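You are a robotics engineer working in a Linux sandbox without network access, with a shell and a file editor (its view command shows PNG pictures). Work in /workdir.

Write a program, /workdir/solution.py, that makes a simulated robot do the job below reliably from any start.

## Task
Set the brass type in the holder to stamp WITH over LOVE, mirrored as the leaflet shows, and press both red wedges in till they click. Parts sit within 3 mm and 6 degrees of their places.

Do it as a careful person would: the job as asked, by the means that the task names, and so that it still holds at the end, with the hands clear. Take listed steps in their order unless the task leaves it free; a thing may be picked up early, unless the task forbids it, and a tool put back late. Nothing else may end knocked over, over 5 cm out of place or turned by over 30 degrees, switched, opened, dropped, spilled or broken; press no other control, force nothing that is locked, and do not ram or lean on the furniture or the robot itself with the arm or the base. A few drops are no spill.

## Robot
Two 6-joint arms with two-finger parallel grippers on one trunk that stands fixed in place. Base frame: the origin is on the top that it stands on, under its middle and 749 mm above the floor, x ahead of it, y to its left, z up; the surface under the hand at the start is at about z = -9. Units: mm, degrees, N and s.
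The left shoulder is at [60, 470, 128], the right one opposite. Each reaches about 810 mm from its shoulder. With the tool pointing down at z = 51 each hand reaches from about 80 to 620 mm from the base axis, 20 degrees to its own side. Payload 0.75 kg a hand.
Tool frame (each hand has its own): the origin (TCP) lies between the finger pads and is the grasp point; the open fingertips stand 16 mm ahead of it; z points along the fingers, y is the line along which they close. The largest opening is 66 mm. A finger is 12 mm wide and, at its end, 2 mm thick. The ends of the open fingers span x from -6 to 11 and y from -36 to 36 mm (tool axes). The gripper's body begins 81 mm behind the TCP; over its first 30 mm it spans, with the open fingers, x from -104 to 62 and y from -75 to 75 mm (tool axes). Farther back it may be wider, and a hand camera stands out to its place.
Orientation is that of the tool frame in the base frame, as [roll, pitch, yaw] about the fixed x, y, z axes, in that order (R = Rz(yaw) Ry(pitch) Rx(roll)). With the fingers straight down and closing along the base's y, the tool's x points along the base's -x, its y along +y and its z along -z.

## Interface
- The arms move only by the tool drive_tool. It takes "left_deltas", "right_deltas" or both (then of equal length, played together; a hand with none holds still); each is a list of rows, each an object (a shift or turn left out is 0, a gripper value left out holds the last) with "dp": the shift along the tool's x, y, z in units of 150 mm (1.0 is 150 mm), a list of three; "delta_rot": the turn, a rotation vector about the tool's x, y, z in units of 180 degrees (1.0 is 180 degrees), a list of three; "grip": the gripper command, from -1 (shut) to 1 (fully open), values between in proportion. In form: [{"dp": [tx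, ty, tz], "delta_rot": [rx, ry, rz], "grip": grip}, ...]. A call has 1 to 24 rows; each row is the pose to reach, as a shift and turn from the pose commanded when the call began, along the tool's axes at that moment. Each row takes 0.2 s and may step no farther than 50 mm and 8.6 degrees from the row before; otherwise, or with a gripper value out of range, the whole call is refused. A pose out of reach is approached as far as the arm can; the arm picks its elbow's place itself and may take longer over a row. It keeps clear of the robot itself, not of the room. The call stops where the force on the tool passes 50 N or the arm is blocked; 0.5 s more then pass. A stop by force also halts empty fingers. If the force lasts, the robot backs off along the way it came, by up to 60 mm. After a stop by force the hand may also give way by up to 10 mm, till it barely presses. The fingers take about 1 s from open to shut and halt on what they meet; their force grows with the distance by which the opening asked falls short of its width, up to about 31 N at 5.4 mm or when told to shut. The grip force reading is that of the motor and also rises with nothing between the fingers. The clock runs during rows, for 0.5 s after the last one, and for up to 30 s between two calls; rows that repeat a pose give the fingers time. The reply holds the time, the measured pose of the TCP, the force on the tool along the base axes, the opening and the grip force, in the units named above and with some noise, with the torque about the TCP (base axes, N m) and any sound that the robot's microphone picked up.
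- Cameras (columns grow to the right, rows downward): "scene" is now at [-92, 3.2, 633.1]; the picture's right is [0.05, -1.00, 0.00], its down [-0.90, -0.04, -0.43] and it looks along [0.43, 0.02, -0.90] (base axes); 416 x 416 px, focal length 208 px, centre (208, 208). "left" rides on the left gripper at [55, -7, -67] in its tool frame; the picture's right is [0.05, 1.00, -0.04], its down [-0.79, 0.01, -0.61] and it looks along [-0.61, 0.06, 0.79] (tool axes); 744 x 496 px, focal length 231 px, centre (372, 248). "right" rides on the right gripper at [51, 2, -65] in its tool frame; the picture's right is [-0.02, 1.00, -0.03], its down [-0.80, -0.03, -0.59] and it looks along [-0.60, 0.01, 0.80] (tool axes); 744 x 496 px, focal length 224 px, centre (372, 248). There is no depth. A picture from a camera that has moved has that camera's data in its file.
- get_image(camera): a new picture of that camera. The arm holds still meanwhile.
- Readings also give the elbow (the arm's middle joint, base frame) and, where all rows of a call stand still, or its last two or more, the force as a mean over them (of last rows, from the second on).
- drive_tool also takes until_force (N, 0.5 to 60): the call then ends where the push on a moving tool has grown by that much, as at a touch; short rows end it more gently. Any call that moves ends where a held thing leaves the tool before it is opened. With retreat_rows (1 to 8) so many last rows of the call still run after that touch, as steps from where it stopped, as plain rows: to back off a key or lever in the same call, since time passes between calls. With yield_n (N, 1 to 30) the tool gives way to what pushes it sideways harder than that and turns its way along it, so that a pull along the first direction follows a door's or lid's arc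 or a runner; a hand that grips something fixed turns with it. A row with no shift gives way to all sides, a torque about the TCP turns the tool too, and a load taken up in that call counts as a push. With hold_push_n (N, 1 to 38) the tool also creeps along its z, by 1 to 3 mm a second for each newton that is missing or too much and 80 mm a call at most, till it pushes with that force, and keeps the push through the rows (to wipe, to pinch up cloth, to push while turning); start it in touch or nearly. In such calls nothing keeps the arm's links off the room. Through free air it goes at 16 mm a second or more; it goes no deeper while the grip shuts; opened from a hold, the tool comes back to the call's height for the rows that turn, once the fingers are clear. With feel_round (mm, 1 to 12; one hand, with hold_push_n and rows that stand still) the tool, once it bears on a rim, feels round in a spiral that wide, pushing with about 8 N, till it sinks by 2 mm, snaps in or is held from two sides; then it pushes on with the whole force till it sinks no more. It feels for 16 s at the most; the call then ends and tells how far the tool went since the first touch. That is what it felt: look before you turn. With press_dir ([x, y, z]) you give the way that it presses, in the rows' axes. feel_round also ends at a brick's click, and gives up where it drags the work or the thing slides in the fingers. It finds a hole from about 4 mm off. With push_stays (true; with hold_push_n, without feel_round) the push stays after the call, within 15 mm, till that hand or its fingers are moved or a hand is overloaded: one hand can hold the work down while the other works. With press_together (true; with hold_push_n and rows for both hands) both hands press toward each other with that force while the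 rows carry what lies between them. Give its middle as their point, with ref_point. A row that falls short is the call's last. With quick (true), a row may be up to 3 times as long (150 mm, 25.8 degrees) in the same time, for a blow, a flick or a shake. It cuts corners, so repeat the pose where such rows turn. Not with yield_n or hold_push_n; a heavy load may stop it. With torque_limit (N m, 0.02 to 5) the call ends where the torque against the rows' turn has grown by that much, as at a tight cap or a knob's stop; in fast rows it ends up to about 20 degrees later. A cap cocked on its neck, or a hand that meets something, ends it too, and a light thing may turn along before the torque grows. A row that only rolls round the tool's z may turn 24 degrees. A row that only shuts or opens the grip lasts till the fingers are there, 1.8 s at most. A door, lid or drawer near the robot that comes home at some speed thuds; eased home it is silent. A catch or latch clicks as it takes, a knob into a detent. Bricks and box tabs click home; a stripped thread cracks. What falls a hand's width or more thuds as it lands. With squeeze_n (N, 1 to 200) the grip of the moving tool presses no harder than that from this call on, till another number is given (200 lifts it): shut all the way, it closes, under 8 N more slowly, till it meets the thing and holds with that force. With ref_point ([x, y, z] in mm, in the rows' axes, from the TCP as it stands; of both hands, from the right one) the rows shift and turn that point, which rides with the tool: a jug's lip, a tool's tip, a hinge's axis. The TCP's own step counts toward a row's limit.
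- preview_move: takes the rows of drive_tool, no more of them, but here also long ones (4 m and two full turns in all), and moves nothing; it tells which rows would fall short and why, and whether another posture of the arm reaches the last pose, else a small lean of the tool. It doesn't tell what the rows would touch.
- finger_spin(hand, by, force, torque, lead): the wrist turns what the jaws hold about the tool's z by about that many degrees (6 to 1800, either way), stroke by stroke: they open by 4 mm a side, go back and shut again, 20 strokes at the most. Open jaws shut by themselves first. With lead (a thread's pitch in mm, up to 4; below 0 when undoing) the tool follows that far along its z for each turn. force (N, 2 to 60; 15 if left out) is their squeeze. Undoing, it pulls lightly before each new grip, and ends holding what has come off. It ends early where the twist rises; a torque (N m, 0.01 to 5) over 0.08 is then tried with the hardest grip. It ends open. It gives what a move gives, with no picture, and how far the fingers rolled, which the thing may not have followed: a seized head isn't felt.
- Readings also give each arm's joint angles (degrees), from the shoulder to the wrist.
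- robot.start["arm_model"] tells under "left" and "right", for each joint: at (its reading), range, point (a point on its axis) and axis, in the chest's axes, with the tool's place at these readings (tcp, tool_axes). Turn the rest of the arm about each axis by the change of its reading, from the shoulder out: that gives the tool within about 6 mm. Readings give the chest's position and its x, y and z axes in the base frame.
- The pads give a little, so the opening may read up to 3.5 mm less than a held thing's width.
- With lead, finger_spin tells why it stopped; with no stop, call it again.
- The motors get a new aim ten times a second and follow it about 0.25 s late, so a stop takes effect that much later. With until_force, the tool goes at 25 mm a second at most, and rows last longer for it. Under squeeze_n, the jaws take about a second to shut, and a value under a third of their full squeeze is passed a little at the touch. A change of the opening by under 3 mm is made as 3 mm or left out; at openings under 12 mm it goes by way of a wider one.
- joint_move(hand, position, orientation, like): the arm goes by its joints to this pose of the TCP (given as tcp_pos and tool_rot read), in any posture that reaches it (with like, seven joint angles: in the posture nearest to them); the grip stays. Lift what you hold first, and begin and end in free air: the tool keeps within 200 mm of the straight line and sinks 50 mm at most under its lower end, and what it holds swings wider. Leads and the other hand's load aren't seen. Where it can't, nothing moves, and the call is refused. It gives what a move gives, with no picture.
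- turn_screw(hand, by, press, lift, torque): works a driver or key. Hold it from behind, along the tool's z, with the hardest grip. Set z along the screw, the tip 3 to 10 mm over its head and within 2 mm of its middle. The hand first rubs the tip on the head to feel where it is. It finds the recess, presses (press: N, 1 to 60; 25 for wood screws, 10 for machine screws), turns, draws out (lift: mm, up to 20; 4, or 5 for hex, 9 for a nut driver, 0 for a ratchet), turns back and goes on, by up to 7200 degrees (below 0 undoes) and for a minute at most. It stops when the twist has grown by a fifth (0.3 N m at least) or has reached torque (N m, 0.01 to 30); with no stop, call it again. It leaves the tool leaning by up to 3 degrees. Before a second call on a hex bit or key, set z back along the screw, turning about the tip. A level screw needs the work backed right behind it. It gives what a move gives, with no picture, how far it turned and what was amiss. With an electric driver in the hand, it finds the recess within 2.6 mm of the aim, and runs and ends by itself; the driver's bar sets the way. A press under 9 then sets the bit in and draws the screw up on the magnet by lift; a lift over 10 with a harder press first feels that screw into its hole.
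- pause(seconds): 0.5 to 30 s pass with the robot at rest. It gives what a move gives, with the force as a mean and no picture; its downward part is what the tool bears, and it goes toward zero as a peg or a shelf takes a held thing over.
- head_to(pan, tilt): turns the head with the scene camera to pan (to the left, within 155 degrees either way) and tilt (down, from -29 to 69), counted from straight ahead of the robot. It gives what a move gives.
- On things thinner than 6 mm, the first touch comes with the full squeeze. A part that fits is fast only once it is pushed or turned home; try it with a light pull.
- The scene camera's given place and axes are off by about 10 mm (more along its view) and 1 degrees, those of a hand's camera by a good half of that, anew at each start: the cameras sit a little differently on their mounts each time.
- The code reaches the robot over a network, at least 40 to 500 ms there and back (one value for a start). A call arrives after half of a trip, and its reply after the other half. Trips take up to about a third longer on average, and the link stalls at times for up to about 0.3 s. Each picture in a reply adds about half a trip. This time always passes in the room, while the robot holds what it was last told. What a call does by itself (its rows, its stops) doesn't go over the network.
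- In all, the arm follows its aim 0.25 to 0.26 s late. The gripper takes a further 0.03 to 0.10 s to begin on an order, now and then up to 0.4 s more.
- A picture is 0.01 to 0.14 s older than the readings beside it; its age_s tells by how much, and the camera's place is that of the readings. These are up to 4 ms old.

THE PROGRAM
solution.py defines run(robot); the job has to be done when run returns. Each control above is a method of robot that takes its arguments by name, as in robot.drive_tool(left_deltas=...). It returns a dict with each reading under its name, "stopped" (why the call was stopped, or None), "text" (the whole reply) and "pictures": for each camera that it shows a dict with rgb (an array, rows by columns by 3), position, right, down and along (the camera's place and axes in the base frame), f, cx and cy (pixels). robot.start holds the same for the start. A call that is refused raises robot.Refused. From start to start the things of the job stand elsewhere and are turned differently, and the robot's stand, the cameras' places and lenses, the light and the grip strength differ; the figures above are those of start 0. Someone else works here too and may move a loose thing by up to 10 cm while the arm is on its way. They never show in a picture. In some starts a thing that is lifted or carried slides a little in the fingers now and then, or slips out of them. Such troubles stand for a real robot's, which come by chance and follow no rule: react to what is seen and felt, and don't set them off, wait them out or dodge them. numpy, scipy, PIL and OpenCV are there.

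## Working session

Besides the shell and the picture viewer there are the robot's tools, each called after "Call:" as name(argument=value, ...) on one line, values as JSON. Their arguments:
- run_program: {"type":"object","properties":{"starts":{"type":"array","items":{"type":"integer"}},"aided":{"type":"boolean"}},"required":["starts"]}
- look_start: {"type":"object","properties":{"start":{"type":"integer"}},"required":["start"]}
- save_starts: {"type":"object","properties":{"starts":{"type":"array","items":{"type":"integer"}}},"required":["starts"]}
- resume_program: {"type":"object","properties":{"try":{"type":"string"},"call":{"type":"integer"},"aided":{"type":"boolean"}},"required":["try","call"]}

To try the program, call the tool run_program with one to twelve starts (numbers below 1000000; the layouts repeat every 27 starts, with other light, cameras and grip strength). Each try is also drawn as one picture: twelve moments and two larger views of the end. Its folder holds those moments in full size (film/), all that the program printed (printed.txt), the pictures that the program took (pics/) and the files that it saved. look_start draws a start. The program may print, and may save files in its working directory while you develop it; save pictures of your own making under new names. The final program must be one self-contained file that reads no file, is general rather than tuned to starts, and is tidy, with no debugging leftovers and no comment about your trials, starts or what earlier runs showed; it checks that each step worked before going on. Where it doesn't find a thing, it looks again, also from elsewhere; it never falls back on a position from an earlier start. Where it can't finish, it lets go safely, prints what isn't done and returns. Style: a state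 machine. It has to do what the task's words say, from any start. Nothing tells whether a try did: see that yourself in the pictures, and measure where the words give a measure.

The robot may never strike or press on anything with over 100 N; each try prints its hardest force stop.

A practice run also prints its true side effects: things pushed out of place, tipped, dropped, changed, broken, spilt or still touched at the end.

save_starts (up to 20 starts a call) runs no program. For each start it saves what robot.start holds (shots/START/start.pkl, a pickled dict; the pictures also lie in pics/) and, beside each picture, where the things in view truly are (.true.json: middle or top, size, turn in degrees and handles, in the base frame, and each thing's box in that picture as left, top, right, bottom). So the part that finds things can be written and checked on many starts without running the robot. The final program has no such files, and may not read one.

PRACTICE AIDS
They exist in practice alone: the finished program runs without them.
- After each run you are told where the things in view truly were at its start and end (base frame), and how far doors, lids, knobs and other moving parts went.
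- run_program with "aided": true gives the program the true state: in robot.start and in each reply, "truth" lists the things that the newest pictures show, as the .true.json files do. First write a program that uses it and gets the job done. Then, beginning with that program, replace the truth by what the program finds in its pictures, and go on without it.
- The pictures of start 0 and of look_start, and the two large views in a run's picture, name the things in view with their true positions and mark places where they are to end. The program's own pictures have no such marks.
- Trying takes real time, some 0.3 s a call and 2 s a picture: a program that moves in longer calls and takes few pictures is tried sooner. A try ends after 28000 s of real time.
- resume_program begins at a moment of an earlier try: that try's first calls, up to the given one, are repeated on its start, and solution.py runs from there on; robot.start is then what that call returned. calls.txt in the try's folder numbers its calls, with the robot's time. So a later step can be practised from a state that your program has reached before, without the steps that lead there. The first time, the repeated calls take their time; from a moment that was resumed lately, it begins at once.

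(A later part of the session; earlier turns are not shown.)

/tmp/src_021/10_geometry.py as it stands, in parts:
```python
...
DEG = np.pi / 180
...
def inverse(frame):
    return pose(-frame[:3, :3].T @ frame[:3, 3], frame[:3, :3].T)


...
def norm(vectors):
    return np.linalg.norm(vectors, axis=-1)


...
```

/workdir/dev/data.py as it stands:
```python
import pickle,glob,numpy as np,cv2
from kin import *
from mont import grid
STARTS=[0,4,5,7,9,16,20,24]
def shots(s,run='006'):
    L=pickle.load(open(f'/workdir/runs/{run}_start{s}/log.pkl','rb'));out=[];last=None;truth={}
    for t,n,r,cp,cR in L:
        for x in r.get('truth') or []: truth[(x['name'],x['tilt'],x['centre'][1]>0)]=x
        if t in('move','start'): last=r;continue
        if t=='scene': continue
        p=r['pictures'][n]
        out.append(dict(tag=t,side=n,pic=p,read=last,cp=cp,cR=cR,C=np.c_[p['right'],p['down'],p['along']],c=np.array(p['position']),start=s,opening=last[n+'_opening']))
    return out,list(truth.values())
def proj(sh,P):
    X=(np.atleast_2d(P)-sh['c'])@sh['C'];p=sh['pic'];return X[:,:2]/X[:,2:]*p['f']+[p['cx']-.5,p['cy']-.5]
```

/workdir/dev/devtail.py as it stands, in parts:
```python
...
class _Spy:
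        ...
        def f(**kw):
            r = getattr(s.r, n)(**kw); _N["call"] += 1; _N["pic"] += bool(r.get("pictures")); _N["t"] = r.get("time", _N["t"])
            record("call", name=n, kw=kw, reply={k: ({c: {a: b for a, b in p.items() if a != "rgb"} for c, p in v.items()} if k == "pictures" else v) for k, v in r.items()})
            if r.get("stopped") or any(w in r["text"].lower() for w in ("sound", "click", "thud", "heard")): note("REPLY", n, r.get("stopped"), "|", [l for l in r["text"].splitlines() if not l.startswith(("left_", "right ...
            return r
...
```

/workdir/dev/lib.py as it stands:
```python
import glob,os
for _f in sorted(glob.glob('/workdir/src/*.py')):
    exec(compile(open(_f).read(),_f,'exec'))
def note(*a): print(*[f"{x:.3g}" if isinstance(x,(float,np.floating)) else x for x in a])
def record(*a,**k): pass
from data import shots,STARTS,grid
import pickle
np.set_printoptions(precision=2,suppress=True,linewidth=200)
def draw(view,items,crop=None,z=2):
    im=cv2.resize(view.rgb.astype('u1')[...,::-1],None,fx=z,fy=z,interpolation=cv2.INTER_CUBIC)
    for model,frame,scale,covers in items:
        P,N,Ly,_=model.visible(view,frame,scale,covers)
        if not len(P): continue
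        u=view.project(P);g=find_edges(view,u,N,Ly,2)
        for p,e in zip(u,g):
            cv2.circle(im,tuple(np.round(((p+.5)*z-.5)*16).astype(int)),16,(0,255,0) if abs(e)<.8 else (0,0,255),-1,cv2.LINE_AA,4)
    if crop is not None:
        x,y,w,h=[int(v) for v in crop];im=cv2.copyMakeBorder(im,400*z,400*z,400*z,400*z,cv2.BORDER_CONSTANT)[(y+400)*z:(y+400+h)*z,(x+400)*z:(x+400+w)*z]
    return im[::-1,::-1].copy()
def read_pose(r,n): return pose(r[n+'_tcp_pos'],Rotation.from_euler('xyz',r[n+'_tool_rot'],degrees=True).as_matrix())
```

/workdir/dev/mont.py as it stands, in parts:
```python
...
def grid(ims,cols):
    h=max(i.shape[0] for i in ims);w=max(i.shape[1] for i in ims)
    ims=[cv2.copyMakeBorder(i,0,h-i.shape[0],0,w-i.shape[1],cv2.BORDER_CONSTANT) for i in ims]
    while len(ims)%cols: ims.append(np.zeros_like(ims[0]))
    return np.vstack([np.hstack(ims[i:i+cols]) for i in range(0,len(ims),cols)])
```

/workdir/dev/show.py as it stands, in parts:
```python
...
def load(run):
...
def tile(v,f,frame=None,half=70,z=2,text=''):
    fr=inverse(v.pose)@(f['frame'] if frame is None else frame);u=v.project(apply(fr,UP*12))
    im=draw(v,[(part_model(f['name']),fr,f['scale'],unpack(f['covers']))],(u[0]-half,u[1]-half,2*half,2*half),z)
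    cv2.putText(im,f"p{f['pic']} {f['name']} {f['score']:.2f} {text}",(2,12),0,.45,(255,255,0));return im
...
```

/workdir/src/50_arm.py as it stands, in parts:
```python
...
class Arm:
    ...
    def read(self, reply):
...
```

```bash
cd /workdir && awk -F'[][ ]' '$2>=285 && $2<=365' runs/025_start107/notes.txt | grep -v "calibration\|holder " | cut -c1-220; grep REPLY runs/025_start107/notes.txt | cut -c1-200
```

```text
[285 p100 598s] path left 1.17 55.2
[287 p101 603s] path left 0.957 55.2
[290 p102 614s] examined 5 0.828 [180.98 182.19 -1.91] [ 0.87 0.5 -0.01]
[290 p102 614s] STATE PLAN
[290 p102 614s] plan wedge left costs 0.904 2.29 0 grasp z [ 0.71 -0. -0.71] to [290.21 72.05 4.88] [0. 0. 1.]
[290 p102 614s] STATE PICK
[292 p103 621s] track 0.966 [-1.04 -0.82 -0.19 0.14 1.19 -0.01] ground -10.3
[294 p104 624s] track 0.953 [ 0.26 0.03 0.07 0.08 -0.08 -0.33] ground -10.2
[296 p105 626s] track 0.845 [ 0.34 0.68 0.21 0.36 -0.02 -1.18] ground -9.97
[296 p105 626s] at grasp [-0.22 -2.25 1.95 -0.79 0.01 -0.78] 33.6
[297 p105 628s] closed 23.2 24.3 27.9
[299 p106 631s] in hand wedge 0.786 [-0.2 0. 0.2 -0.5 -0.1 0.2] 0.785 [-0.2 0. 0.2 -0.5 -0. 0.2]
[299 p106 631s] STATE INSERT
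[303 p107 644s] in hand wedge 0.715 [ 0.5 -0. 0. 0.3 1.5 -0.1] 0.699 [ 0.6 0. 0.1 0.2 2. -0.1]
[303 p107 644s] over slot [-1.03 -0.02 35.43 0.16 -1.19 0.44]
[305 p108 647s] in hand wedge 0.692 [ 0.1 -0.1 -0.1 0.3 0.2 0.2] 0.7 [ 0.1 -0.1 -0. 0.3 0.3 0.2]
[305 p108 647s] over slot [-0.19 0.48 27.36 0.38 -0.28 -0.03]
[307 p109 649s] in hand wedge 0.587 [-0.1 -0.1 0.1 0.1 -0.3 0.3] 0.638 [ 0. -0.1 0.1 0.3 0.2 0.2]
[307 p109 649s] over slot [-0.03 0.47 13.11 0.48 -0.25 0.19]
[308 p109 652s] down [-1.69 -0.28 4.3 0.12 0.02 -0.12]
[308 p109 652s] slid [-1.69 -0.28 4.3 0.12 0.02 -0.12]
[310 p109 656s] STATE CHECK_SLOT
[311 p110 656s] SET wedge 0.581 [0.74 0.28 0.52] 0.0106 2.22
[311 p110 656s] STATE CHOOSE
[311 p110 656s] STATE PRESS
[317 p111 671s] press 5 [ 0.06 -0.1 -0.04] [-3.8, 4.5, 13.3]
[318 p111 673s] press 10 [ 0.16 -0.09 -0.14] [-1.1, 2.0, 16.3]
[319 p111 674s] press 15 [ 0.06 -0.03 -0.13] [-5.6, 8.6, 19.2]
[320 p111 676s] press 20 [ 0.16 -0.06 -0.22] [-5.9, 7.9, 20.9]
[321 p111 678s] press 25 [ 0.16 -0.17 -0.22] [-0.8, 0.7, 28.0]
[322 p111 679s] press 30 [ 0.19 -0.17 -0.3 ] [0.1, 0.4, 33.0]
[323 p111 681s] press 35 [ 0.09 -0.17 -0.3 ] [2.2, -2.7, 36.1]
[324 p111 682s] press 40 [ 0.19 -0.17 -0.3 ] [-1.0, 0.6, 36.3]
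[325 p111 684s] press 45 [ 0.12 -0.18 -0.37] [-2.0, 4.2, 40.0]
[326 p111 686s] press 50 [ 0.12 -0.18 -0.37] [-1.6, 1.2, 43.4]
[328 p111 690s] SETBACK the wedge of line 2 didn't click
[328 p111 690s] STATE RECOVER
[329 p111 692s] STATE CHOOSE
[329 p111 692s] STATE PRESS
[334 p112 700s] press 5 [ 0. -0.06 -0.01] [1.8, -1.5, 12.5]
[335 p112 702s] press 10 [ 0.1 -0.09 -0.02] [-4.9, 8.0, 14.1]
[336 p112 704s] press 15 [ 0.1 -0.09 -0.12] [2.1, -2.7, 20.6]
[337 p112 705s] press 20 [ 0. -0.13 -0.12] [1.1, 1.3, 23.8]
[338 p112 707s] press 25 [ 0.04 -0.13 -0.1 ] [2.6, -2.8, 29.1]
[339 p112 708s] press 30 [ 0.03 -0.14 -0.2 ] [-1.9, 4.8, 29.8]
[340 p112 710s] press 35 [ 0.04 -0.13 -0.2 ] [-4.1, 6.3, 30.2]
[341 p112 712s] press 40 [ 0.03 -0.14 -0.2 ] [-1.1, 1.6, 35.6]
[342 p112 713s] press 45 [ 0.03 -0.14 -0.3 ] [-7.3, 11.3, 35.2]
[343 p112 715s] press 50 [ 0.07 -0.14 -0.28] [-1.9, 6.2, 39.8]
[344 p112 716s] press 55 [ 0.03 -0.14 -0.3 ] [-0.2, -0.2, 44.8]
[346 p112 720s] SETBACK the wedge of line 2 didn't click
[346 p112 720s] STATE RECOVER
[347 p112 722s] STATE CHOOSE
[347 p112 722s] STATE PRESS
[352 p113 731s] press 5 [-0.06 -0.04 -0.08] [-0.4, 0.3, 12.3]
[353 p113 733s] press 10 [-0.03 -0.01 -0.05] [-4.6, 6.6, 14.1]
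[354 p113 734s] press 15 [-0.03 -0.11 -0.16] [1.6, -2.6, 24.6]
[355 p113 736s] press 20 [ 0.01 -0.05 -0.14] [1.9, -1.8, 24.3]
[356 p113 738s] press 25 [ 0.01 -0.05 -0.14] [2.2, -4.6, 26.6]
[357 p113 739s] press 30 [ 0. -0.05 -0.24] [-1.0, 2.3, 29.9]
[358 p113 741s] press 35 [ 0. -0.05 -0.24] [-3.0, 4.5, 32.5]
[359 p113 742s] press 40 [ 0. -0.15 -0.24] [0.0, 0.6, 37.2]
[360 p113 744s] press 45 [ 0. -0.15 -0.34] [-3.5, 7.3, 38.6]
[361 p113 746s] press 50 [ 0. -0.15 -0.34] [-2.1, 3.8, 42.8]
[363 p113 750s] SETBACK the wedge of line 2 didn't click
[363 p113 750s] STATE RECOVER
[364 p113 752s] STATE CHOOSE
[364 p113 752s] STATE PRESS
[174 p60 378s] REPLY drive_tool None | ["left joints allow a turn about the tool's z of: [90.0, -250.0]", 'heard: snap']
```

```bash
cd /workdir && cat dev/show.py; python3 dev/show.py 025_start106 24 25 27 28 29 31 32 39 && cp /tmp/m.png /tmp/m106.png; python3 dev/show.py 025_start107 102 103 105 106 109 110 111 && cp /tmp/m.png /tmp/m107.png;  awk -F'[][ ]' '$2>=270 && $2<=290' runs/025_start107/notes.txt | grep -v "calibration\|holder " | cut -c1-220; grep "found wedge" runs/025_start107/notes.txt
```

```text
from lib import *
import sys
def load(run):
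    run=run if run.startswith('/') else f'/workdir/runs/{run}'
    L=pickle.load(open(run+'/log.pkl','rb'))
    pics=[f for f in sorted(glob.glob(run+'/pics/*.png'),key=lambda f:int(os.path.basename(f).split('_')[0])) if not os.path.basename(f).startswith('000')]
    meta={m['pic']:list(m['reply']['pictures'].values())[0] for m in L if m['kind']=='call' and m['reply'].get('pictures')}
    def view(n,fit=None):
        v=View(dict(meta[n],rgb=cv2.imread(pics[n-1])[...,::-1]))
        if fit: v.pose=fit['pose'];v.covers=unpack(fit['fingers'])
        return v
    return L,view
def unpack(c): return [Solid(*s) for s in c]
def tile(v,f,frame=None,half=70,z=2,text=''):
    fr=inverse(v.pose)@(f['frame'] if frame is None else frame);u=v.project(apply(fr,UP*12))
    im=draw(v,[(part_model(f['name']),fr,f['scale'],unpack(f['covers']))],(u[0]-half,u[1]-half,2*half,2*half),z)
    cv2.putText(im,f"p{f['pic']} {f['name']} {f['score']:.2f} {text}",(2,12),0,.45,(255,255,0));return im
if __name__=='__main__':
    L,view=load(sys.argv[1]);ims=[]
    for a in sys.argv[2:]:
        if a[0]=='f':
            im=cv2.resize(view(int(a[1:])).rgb.astype('u1')[::-1,::-1,::-1],None,fx=.6,fy=.6,interpolation=cv2.INTER_AREA);cv2.putText(im,a,(2,12),0,.45,(255,255,0));ims.append(im);continue
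        fs=[m for m in L if m['kind']=='fit' and m['pic']==int(a)]
        ims.append(tile(view(int(a),fs[-1]),fs[-1]))
    cv2.imwrite('/tmp/m.png',grid(ims,min(len(ims),3 if any(a[0]=='f' for a in sys.argv[2:]) else 4)))
[271 p95 567s] in hand E 0.884 [ 0.2 -0.2 -0.1 0.5 0.4 0. ] 0.887 [ 0.4 -0.2 -0.2 0.5 0.7 0.1]
[271 p95 567s] over slot [-3.48 0.61 12.01 0.43 -0.09 0.07]
[272 p95 570s] down [-3.14 0.61 2.58 0.2 -0.19 -0.06]
[273 p95 572s] slid [-0.44 0.63 2.34 0.01 0.21 -0.1 ]
[275 p95 576s] STATE CHECK_SLOT
[276 p96 576s] SET E 0.952 [-0.49 -0.66 0.41] -0.368 2.05
[276 p96 576s] STATE CHOOSE
[276 p96 576s] STATE INSPECT
[278 p97 580s] found wedge 0.79 [181.07 182.61 -2.77] -10.6 [0.87 0.5 0. ] -4.97
[278 p97 580s] STATE EXAMINE
[285 p100 598s] path left 1.17 55.2
[287 p101 603s] path left 0.957 55.2
[290 p102 614s] examined 5 0.828 [180.98 182.19 -1.91] [ 0.87 0.5 -0.01]
[290 p102 614s] STATE PLAN
[290 p102 614s] plan wedge left costs 0.904 2.29 0 grasp z [ 0.71 -0. -0.71] to [290.21 72.05 4.88] [0. 0. 1.]
[290 p102 614s] STATE PICK
[29 p10 75s] found wedge 0.861 [ 354.24 -333.47 5.58] -4.98 [-0.01 0. 1. ] 85.5
[32 p11 84s] found wedge 0.963 [ 354.2 -333.3 6.35] -4.19 [-0. 0.01 1. ] 85.3
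[41 p14 108s] found wedge 0.791 [182.49 182.09 -1.39] -9.49 [ 0.87 0.49 -0.03] -162
[69 p24 170s] found wedge 0.895 [ 353.68 -333.36 5.91] -4.58 [-0. -0. 1.] 85.4
[95 p33 220s] found wedge 0.863 [180.87 183.54 -1.42] -9.33 [ 0.87 0.5 -0.01] -154
[120 p42 266s] found wedge 0.952 [ 355.41 -334.01 3.33] -7.28 [-0.01 -0. 1. ] 85.4
[143 p51 308s] found wedge 0.974 [ 353.33 -334.26 6.72] -3.83 [0. 0.01 1. ] 85.4
[278 p97 580s] found wedge 0.79 [181.07 182.61 -2.77] -10.6 [0.87 0.5 0. ] -4.97Traceback (most recent call last):
  File "/workdir/dev/show.py", line 24, in <module>
    ims.append(tile(view(int(a),fs[-1]),fs[-1]))
                                ~~^^^^
IndexError: list index out of range
Traceback (most recent call last):
  File "/workdir/dev/show.py", line 24, in <module>
    ims.append(tile(view(int(a),fs[-1]),fs[-1]))
                                ~~^^^^
IndexError: list index out of range
```

View /tmp/m106.png

```text
The path /tmp/m106.png does not exist. Please provide a valid path.
```

View /tmp/m107.png

```text
The path /tmp/m107.png does not exist. Please provide a valid path.
```

```bash
cd /workdir && python3 dev/show.py 025_start106 25 26 27 28 29 30 31 32 && cp /tmp/m.png /tmp/m106.png; python3 dev/show.py 025_start107 103 104 105 106 107 108 109 110 && cp /tmp/m.png /tmp/m107.png; ls -la /tmp/m10*.png
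```

```text
-rw-r--r-- 1 agent agent 684355 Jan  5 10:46 /tmp/m106.png
-rw-r--r-- 1 agent agent 733403 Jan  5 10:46 /tmp/m107.png
```

View /tmp/m106.png

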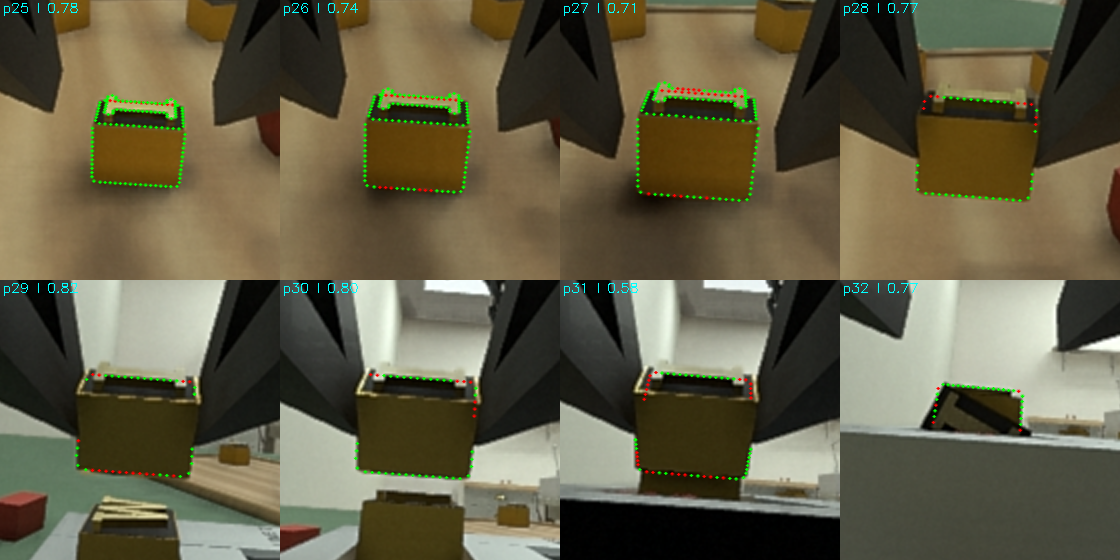

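View /tmp/m107.png

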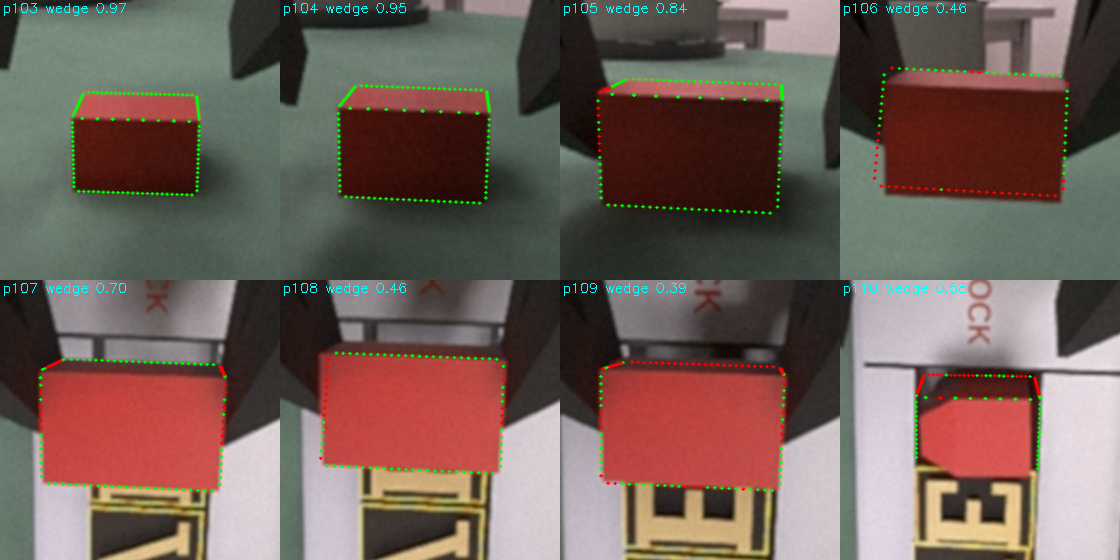

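```bash
cd /workdir && ls runs/025_start107/film; python3 - <<'EOF'
import cv2,glob,os,numpy as np
run='runs/025_start107'
pics=[f for f in sorted(glob.glob(run+'/pics/*.png'),key=lambda f:int(os.path.basename(f).split('_')[0])) if not os.path.basename(f).startswith('000')]
ims=[]
for n in (97,98,100,109,110,111):
    im=cv2.imread(pics[n-1])[::-1,::-1]
    c=im[130:400,237:507]
    ims.append(cv2.resize(c,None,fx=1.5,fy=1.5,interpolation=cv2.INTER_CUBIC))
cv2.imwrite('/tmp/m.png',np.vstack([np.hstack(ims[:3]),np.hstack(ims[3:])]))
EOF
python3 - <<'EOF'
import pickle
L=pickle.load(open('/workdir/runs/025_start107/log.pkl','rb'))
for m in L:
    if m['kind']=='call' and 295<=m['call']<=316 and m['name']!='get_image':
        r=m['reply'];print(m['call'],m['name'],r['left_tcp_pos'],r['left_tool_rot'],r['left_opening'],r['left_gripper_force'],r['left_force'])
EOF
grep closed runs/025_start107/notes.txt
```

```text
00_0s.png
01_36s.png
02_75s.png
03_104s.png
04_151s.png
05_216s.png
06_301s.png
07_421s.png
08_585s.png
09_690s.png
10_807s.png
11_908s.png
295 drive_tool [191.7, 179.0, 19.3] [178.7, 48.7, 32.9] 33.6 0.0 [-5.0, 2.9, 3.0]
297 drive_tool [191.5, 179.0, 19.3] [178.7, 48.8, 32.9] 23.2 27.9 [-4.5, 4.4, 2.7]
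298 drive_tool [190.9, 179.6, 50.8] [178.1, 48.7, 32.3] 23.2 28.6 [-1.7, -0.6, -7.4]
300 drive_tool [193.8, 180.2, 76.2] [-138.6, 14.5, 130.1] 23.2 27.6 [8.3, -6.1, -3.7]
301 drive_tool [192.4, 188.9, 70.5] [-156.7, -39.3, -129.2] 23.2 28.0 [8.3, -5.9, -3.5]
302 drive_tool [296.9, 86.2, 63.1] [176.6, -46.8, -82.1] 23.2 28.1 [-1.8, 2.4, 3.6]
304 drive_tool [297.3, 85.0, 55.0] [176.5, -45.6, -82.5] 23.2 27.8 [-5.1, 5.6, 2.6]
306 drive_tool [297.4, 84.9, 40.7] [176.4, -45.3, -82.1] 23.2 28.0 [2.4, -0.9, 4.4]
308 drive_tool [297.0, 86.5, 31.8] [175.9, -44.9, -82.1] 23.2 28.2 [-1.6, 3.6, 8.2]
309 drive_tool [294.1, 86.6, 32.3] [175.3, -45.1, -82.1] 30.8 0.1 [-6.2, 10.0, 13.1]
310 drive_tool [293.8, 109.5, 57.6] [175.5, -45.1, -82.4] 32.2 0.1 [7.3, -8.3, -6.1]
312 drive_tool [234.0, 86.6, 74.8] [-159.3, -11.5, -163.7] 0.0 20.0 [-5.4, 8.4, -0.2]
313 drive_tool [285.7, 66.2, 67.9] [-176.1, 0.0, 122.4] 0.0 20.3 [-1.4, 1.6, 3.6]
315 drive_tool [286.3, 64.4, 51.9] [-176.2, 0.5, 122.6] 0.0 20.4 [0.5, -0.9, 3.3]
316 drive_tool [286.4, 64.1, 45.2] [-176.2, 0.7, 122.5] 0.0 20.4 [1.3, -3.9, 10.0]
[51 p18 132s] closed 23.7 24.3 27.8
[76 p27 181s] closed 23.5 24.3 27.6
[102 p36 232s] closed 23.7 24.3 27.4
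[127 p45 277s] closed 23.7 24.3 28.3
[151 p54 326s] closed 23.2 24.4 28.1
[187 p64 408s] closed 23.5 24.4 28.2
[212 p73 456s] closed 23.7 24.4 28.4
[237 p82 507s] closed 23.7 24.4 27.5
[262 p91 551s] closed 23.5 24.3 28
[297 p105 628s] closed 23.2 24.3 27.9
```

View /tmp/m.png

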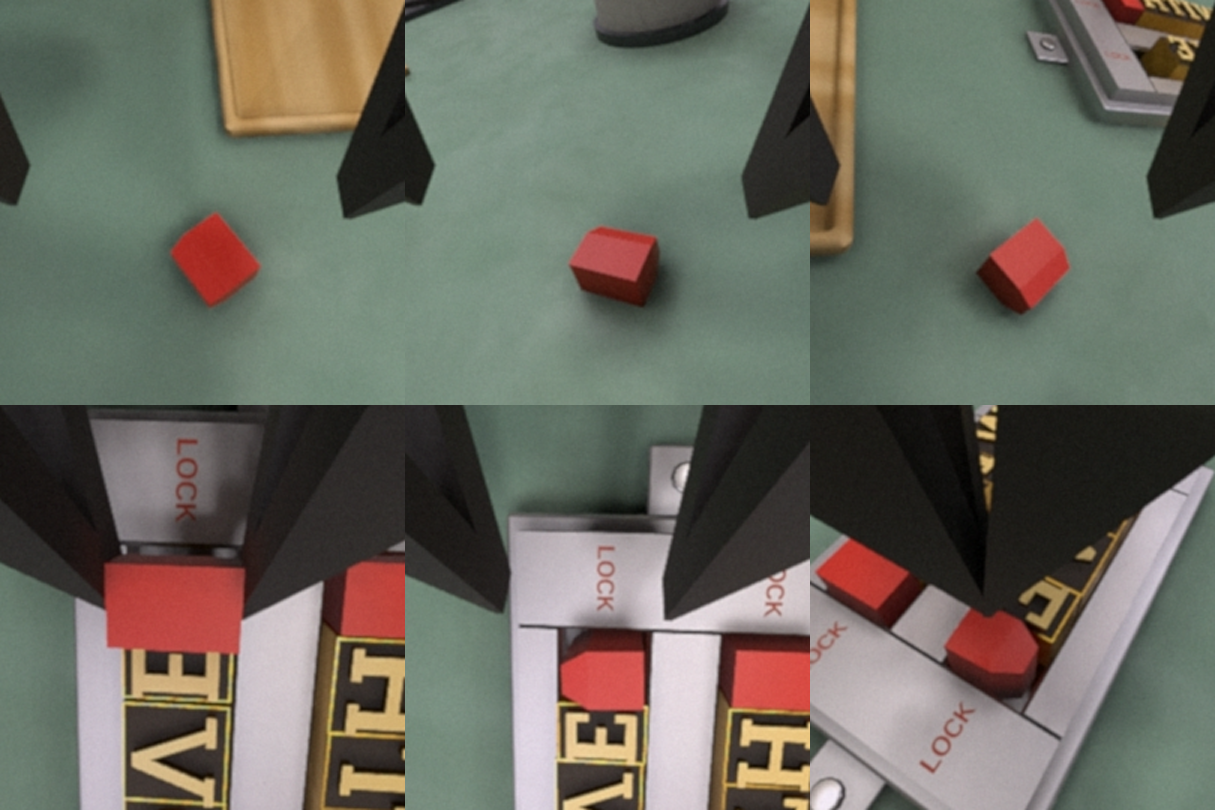

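```bash
cd /workdir && cat > dev/rel.py <<'EOF'
from lib import *
import re,sys
rows=[];sets=[];slides=[]
for run in sorted(glob.glob('/workdir/runs/02[1-9]*')+glob.glob('/workdir/runs/018*')+glob.glob('/workdir/runs/03*')):
    if not os.path.exists(run+'/notes.txt'): continue
    N=open(run+'/notes.txt').read().splitlines();L=pickle.load(open(run+'/log.pkl','rb'))
    C={m['call']:m for m in L if m['kind']=='call'}
    name=None;r=os.path.basename(run)
    for l in N:
        c=int(l[1:].split()[0]);w=l.split('] ',1)[1];f=lambda s:np.array(re.findall(r'-?\d+\.?\d*(?:e-?\d+)?',s),float)
        if w.startswith('plan'): name,side=w.split()[1:3];gz=f(w.split('grasp z')[1])[:3]
        if w.startswith('slid'):
            a,b=read_pose(C[c]['reply'],side),read_pose(C[c+1]['reply'],side)
            rows.append((abs((inverse(a)@b)[1,3]),r,c,name,gz,(inverse(a)@b)[:3,3],f(w)[:3],C[c+1]['reply'][side+'_opening']-C[c]['reply'][side+'_opening']))
        if w.startswith('SET '): sets.append((f(w)[0],r,l.split()[1],w.split()[1],f(w)[1:]))
        if w.startswith('in hand'):
            v=f(w)
            if v[7]>v[0]+.05: slides.append((r,l.split()[1],w.split()[2],v[0],v[7],v[8:]))
rows.sort(key=lambda r:-r[0]);print(len(rows))
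for r in rows[:14]: print(*r[1:])
print('wedge down z',np.percentile([r[6][2] for r in rows if r[3]=='wedge'],[0,10,50,90,100]),'letters',np.percentile([r[6][2] for r in rows if r[3]!='wedge'],[0,10,50,90,100]))
sets.sort(key=lambda r:r[0])
for k in (True,False):
    S=[s for s in sets if (s[3]=='wedge')==k];print(len(S),np.percentile([s[0] for s in S],[5,25,50]))
    for s in S[:9]: print(*s)
print(len(slides))
for s in slides: print(*s)
EOF
cd dev; python3 rel.py
```

```text
375
023_start22 239 V [-0.34  0.   -0.94] [-0.17 -4.1  -0.18] [-0.06 -0.3   1.45] 8.7
021_start10 351 wedge [ 0.64 -0.   -0.77] [-0.23 -3.46 -0.64] [0.04 0.57 4.21] 9.0
018_start4 344 wedge [ 0.71 -0.   -0.71] [1.18 3.45 0.56] [-0.58 -0.5   4.19] 8.600000000000001
023_start25 410 wedge [ 0.71 -0.   -0.71] [-0.03  3.41 -0.09] [-1.91 -0.16  7.24] 7.900000000000002
023_start25 163 wedge [-0.64  0.   -0.77] [ 0.21  3.3  -0.35] [-1.31  0.    3.21] 7.099999999999998
025_start107 138 H [-0.26  0.   -0.97] [ 0.26 -3.1   0.06] [ 0.37 -0.25  0.45] 8.0
025_start107 308 wedge [ 0.71 -0.   -0.71] [ 0.   2.9 -0.5] [-1.69 -0.28  4.3 ] 7.600000000000001
023_start1 402 wedge [ 0.64 -0.   -0.77] [ 0.7   2.73 -0.22] [-0.5  -0.44  3.46] 8.399999999999999
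025_start111 298 wedge [-0.71  0.   -0.71] [-0.34 -2.3  -0.32] [-0.03 -0.26  4.28] 8.7
023_start23 151 T [ 0.17 -0.   -0.98] [ 0.09  2.1  -0.17] [-0.19  0.3   2.99] 7.800000000000001
025_start104 217 H [ 0.  0. -1.] [-3.47  2.02 -1.3 ] [0.23 0.44 2.45] 9.0
022_start20 320 wedge [ 0.64 -0.   -0.77] [-0.47 -1.97  0.11] [-0.91  0.32  5.52] 8.599999999999998
022_start16 256 V [-0.09  0.   -1.  ] [-0.86  1.8  -2.73] [ 0.23 -0.74  0.66] 9.0
023_start23 314 V [ 0.  0. -1.] [ 0.82 -1.72 -1.2 ] [ 0.34 -0.41  1.52] 9.0
wedge down z [1.96 2.86 3.65 4.89 7.32] letters [-0.98  0.44  1.78  2.96  5.61]
147 [0.78 0.89 0.93]
0.581 025_start107 p110 wedge [0.74 0.28 0.52 0.01 2.22]
0.673 025_start110 p61 wedge [-0.13  0.48  0.21  3.77  2.75]
0.698 023_start23 p137 wedge [ 0.52 -0.29  0.17  0.23  1.24]
0.702 021_start13 p59 wedge [-0.75 -0.07  0.36  1.92  2.39]
0.725 023_start24 p59 wedge [ 0.28 -0.32  0.73  4.19  3.78]
0.765 023_start23 p135 wedge [-1.31 -0.9   0.95  3.05  4.85]
0.766 021_start11 p132 wedge [-1.31  0.8   1.64  4.35  6.5 ]
0.78 025_start111 p105 wedge [-0.8   0.52  0.58  3.63  2.8 ]
0.784 023_start24 p111 wedge [0.21 0.83 0.89 3.29 3.85]
593 [0.92 0.95 0.96]
0.324 021_start13 p130 L [-0.36  0.03  0.19  0.19  0.81]
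0.329 025_start109 p119 L [-0.02  0.07  0.13 -0.83  0.62]
0.33 022_start16 p113 L [-0.26  0.31  0.13 -0.35  0.51]
0.589 025_start103 p122 L [-2.98 -0.19  0.12 -0.9   0.45]
0.771 025_start106 p32 I [-1.23  1.28  0.29  0.32  1.29]
0.873 023_start25 p32 I [-2.15  0.22  0.11 -0.59  2.01]
0.881 022_start20 p118 L [-0.26  0.21  0.17 -0.55  0.88]
0.883 023_start23 p137 L [-0.34 -0.15  0.18 -0.94  0.81]
0.886 022_start20 p118 W [-0.27 -0.3   0.21 -0.42  0.63]
57
018_start4 p40 T 0.596 0.906 [-0.5 -0.   2.7 -0.1 -1.4  0. ]
018_start4 p117 wedge 0.761 0.825 [ 0.   0.2 -0.3  0.1 -8.  -0. ]
018_start4 p118 wedge 0.803 0.927 [ 0.7 -0.1 -0.2 -0.3  8.9  0.2]
018_start5 p130 wedge 0.835 0.925 [ 3.1  0.   2.9  0.2 11.1 -0.1]
018_start6 p122 wedge 0.25 0.918 [ 3.1 -0.   5.5  0.4 11.9 -0.5]
018_start6 p124 wedge 0.808 0.921 [ 3.  -0.   1.4 -0.1 10.5  0. ]
018_start7 p38 T 0.268 0.898 [ 0.1  0.1  4.3 -0.2  0.8 -0. ]
018_start8 p108 wedge 0.813 0.903 [ 2.8 -0.   2.9 -0.5 10.9  0.3]
018_start9 p117 wedge 0.701 0.865 [ 0.6 -0.1  2.9 -0.3  5.2  0.2]
021_start10 p122 wedge 0.786 0.917 [ 1.3  0.   0.5 -0.2  3.7 -0. ]
021_start11 p128 wedge 0.523 0.886 [-0.5  0.  -1.1 -0.1  1.5  0. ]
021_start11 p131 wedge 0.635 0.85 [ 1.1 -0.1  1.2  0.1  4.5  0.1]
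021_start12 p121 wedge 0.848 0.9 [ 2.2 -0.   4.1 -0.  11.9  0. ]
021_start13 p57 wedge 0.67 0.808 [ 0.2  0.1 -1.  -0.  -2.1 -0. ]
021_start7 p120 wedge 0.736 0.794 [ 1.6 -0.3 -0.2 -0.5  3.8 -0.2]
022_start15 p122 wedge 0.364 0.75 [12.4 -0.3  5.8  0.7 30.9 -1.4]
022_start16 p38 T 0.0639 0.948 [-0.4  0.   5.  -0.  -2.1  0.1]
022_start16 p108 wedge 0.298 0.899 [ 3.3  0.   3.7  0.2  8.9 -0.5]
022_start16 p109 wedge 0.62 0.908 [ 0.8  0.   0.4  0.   2.4 -0. ]
022_start17 p111 wedge 0.775 0.93 [ 2.4 -0.1  3.1 -0.2  9.7  0. ]
022_start19 p112 wedge 0.743 0.905 [ 0.4  0.   0.1 -0.3  1.7 -0.2]
022_start19 p113 wedge 0.775 0.894 [ 2.4  0.1  2.8  0.4 10.4 -0.4]
022_start20 p113 wedge 0.736 0.825 [ 2.2 -0.  -0.9  0.1  4.6 -0.2]
023_start1 p41 W 0.572 0.651 [ 5.7  0.2 -7.2 -0.3  7.7  0.9]
023_start1 p42 W 0.538 0.844 [-4.2  0.   7.3  0.3 -3.4 -0. ]
023_start1 p83 wedge 0.76 0.816 [ 0.9  0.1 -1.5  0.6  0.6  0. ]
023_start1 p94 L 0.253 0.936 [ 0.1  0.   3.4 -0.  -0.2  0. ]
023_start1 p121 E 0.46 0.92 [-0.5 -0.   2.3  0.1 -1.7 -0. ]
023_start15 p111 wedge 0.652 0.772 [ 3.7 -0.1  3.   0.2 14.7 -0.1]
023_start22 p101 wedge 0.725 0.796 [-0.7  0.4 -1.9 -0.2 -1.3  0.3]
023_start22 p115 wedge 0.702 0.773 [ 3.6 -0.2  4.2 -0.2 15.   0.1]
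023_start23 p131 wedge 0.754 0.805 [ 0.9  0.  -1.2  0.  -2.6 -0.3]
023_start23 p134 wedge 0.537 0.748 [2.5 0.2 0.7 0.3 8.1 0.1]
023_start24 p102 wedge 0.764 0.896 [ 4.1  0.   2.2 -0.1 12.3 -0.1]
023_start25 p57 wedge 0.813 0.885 [-0.1 -0.2 -1.7 -0.5 -2.9 -0.2]
023_start25 p113 E 0.65 0.855 [ 3.3 -0.4 -5.9 -0.5  1.3  0. ]
023_start25 p114 E 0.627 0.695 [ 0.1 -0.5  2.  -0.1  5.2 -0.3]
023_start25 p146 wedge 0.6 0.733 [ 1.6 -0.4 -1.4 -0.3  2.4 -0.3]
023_start25 p147 wedge 0.73 0.791 [-1.  -0.2 -3.9  0.2 -8.9  0. ]
023_start26 p38 T 0.191 0.89 [-0.4  0.1  3.6 -0.1 -0.4  0. ]
023_start26 p109 wedge 0.715 0.813 [ 1.2 -0.1  2.4  0.5  6.9 -0.1]
024_start35 p55 wedge 0.725 0.825 [-0.   0.2 -1.3  0.6 -0.9  0.1]
024_start38 p63 wedge 0.509 0.666 [-0.3  0.2 -1.1  0.1 -0.9  0.4]
024_start38 p115 wedge 0.606 0.784 [ 2.9  0.   2.5 -0.1 10.7 -0.1]
025_start102 p98 E 0.763 0.826 [-0.7  0.1 -1.2 -0.4 -0.8 -0.2]
025_start102 p116 wedge 0.704 0.817 [ 1.2 -0.  -0.1  0.2  3.6  0.1]
025_start103 p47 H 0.552 0.96 [-0.2  0.1  2.6 -0.2 -0.1 -0.1]
025_start104 p140 wedge 0.731 0.814 [ 3.1 -0.2  2.9 -0.2 12.6  0.1]
025_start105 p32 I 0.818 0.884 [ 1.2  0.   0.5 -0.   3.8 -0.2]
025_start106 p28 I 0.717 0.769 [ 3.5  0.1 -1.6 -0.  31.6  0. ]
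025_start106 p29 I 0.743 0.816 [ 0.7 -0.  -0.2  0.1 11.2 -0.2]
025_start106 p31 I 0.557 0.739 [ 3.4 -0.   3.1  0.   3.3 -0.1]
025_start106 p113 T 0.275 0.934 [ 0.5  0.1 -1.4 -0.2  3.   0.1]
025_start107 p109 wedge 0.587 0.638 [ 0.  -0.1  0.1  0.3  0.2  0.2]
025_start108 p116 wedge 0.62 0.825 [ 3.  -0.   3.2 -0.1 11.7  0.1]
025_start109 p116 wedge 0.724 0.791 [ 1.2 -0.   0.2  0.3  3.5 -0.2]
025_start110 p57 wedge 0.781 0.881 [ 1.2  0.1  2.3  0.1  6.5 -0.3]
```

```bash
cd /workdir/dev && cat > h1.py <<'EOF'
from show import *
ims=[]
for run,p in (('024_start38',115),('023_start24',102),('023_start22',115),('022_start19',113),('022_start17',111),('022_start15',122),('018_start6',122),('023_start15',111)):
    L,view=load(run)
    fs=[m for m in L if m['kind']=='fit' and m['pic']==p and m['who']!='seen_in_slot']
    steady,slid=fs[0],max(fs[1:],key=lambda f:f['score'])
    T=[m for m in L if m['kind']=='call' and m['pic']==p and m['reply'].get('pictures')][0]['reply']['truth']
    t=min([x for x in T if 'wedge' in x['name']],key=lambda x:norm(np.array(x['centre'])-steady['frame'][:3,3]))
    print(run,p,'true tilt',t['tilt'],'steady',np.arccos(steady['frame'][2,2])/DEG,'slid',np.arccos(slid['frame'][2,2])/DEG)
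    ims+=[tile(view(p,f),f) for f in (steady,slid)]
cv2.imwrite('/tmp/m.png',grid(ims,4))
EOF
python3 h1.py
```

```text
024_start38 115 true tilt 1 steady 0.39839565590388504 slid 10.3322097999501
023_start24 102 true tilt 1 steady 0.7445182441809746 slid 12.231347724409698
023_start22 115 true tilt 1 steady 0.23710489041873772 slid 14.879458453751356
022_start19 113 true tilt 1 steady 0.5620672366946184 slid 10.397722870688225
022_start17 111 true tilt 0 steady 0.3453251703235123 slid 9.716914443216396
022_start15 122 true tilt 0 steady 79.74100551231952 slid 48.878274436197366
018_start6 122 true tilt 1 steady 0.16357716143814177 slid 11.984486036623647
023_start15 111 true tilt 1 steady 0.12489814096844627 slid 14.421234009892279
```

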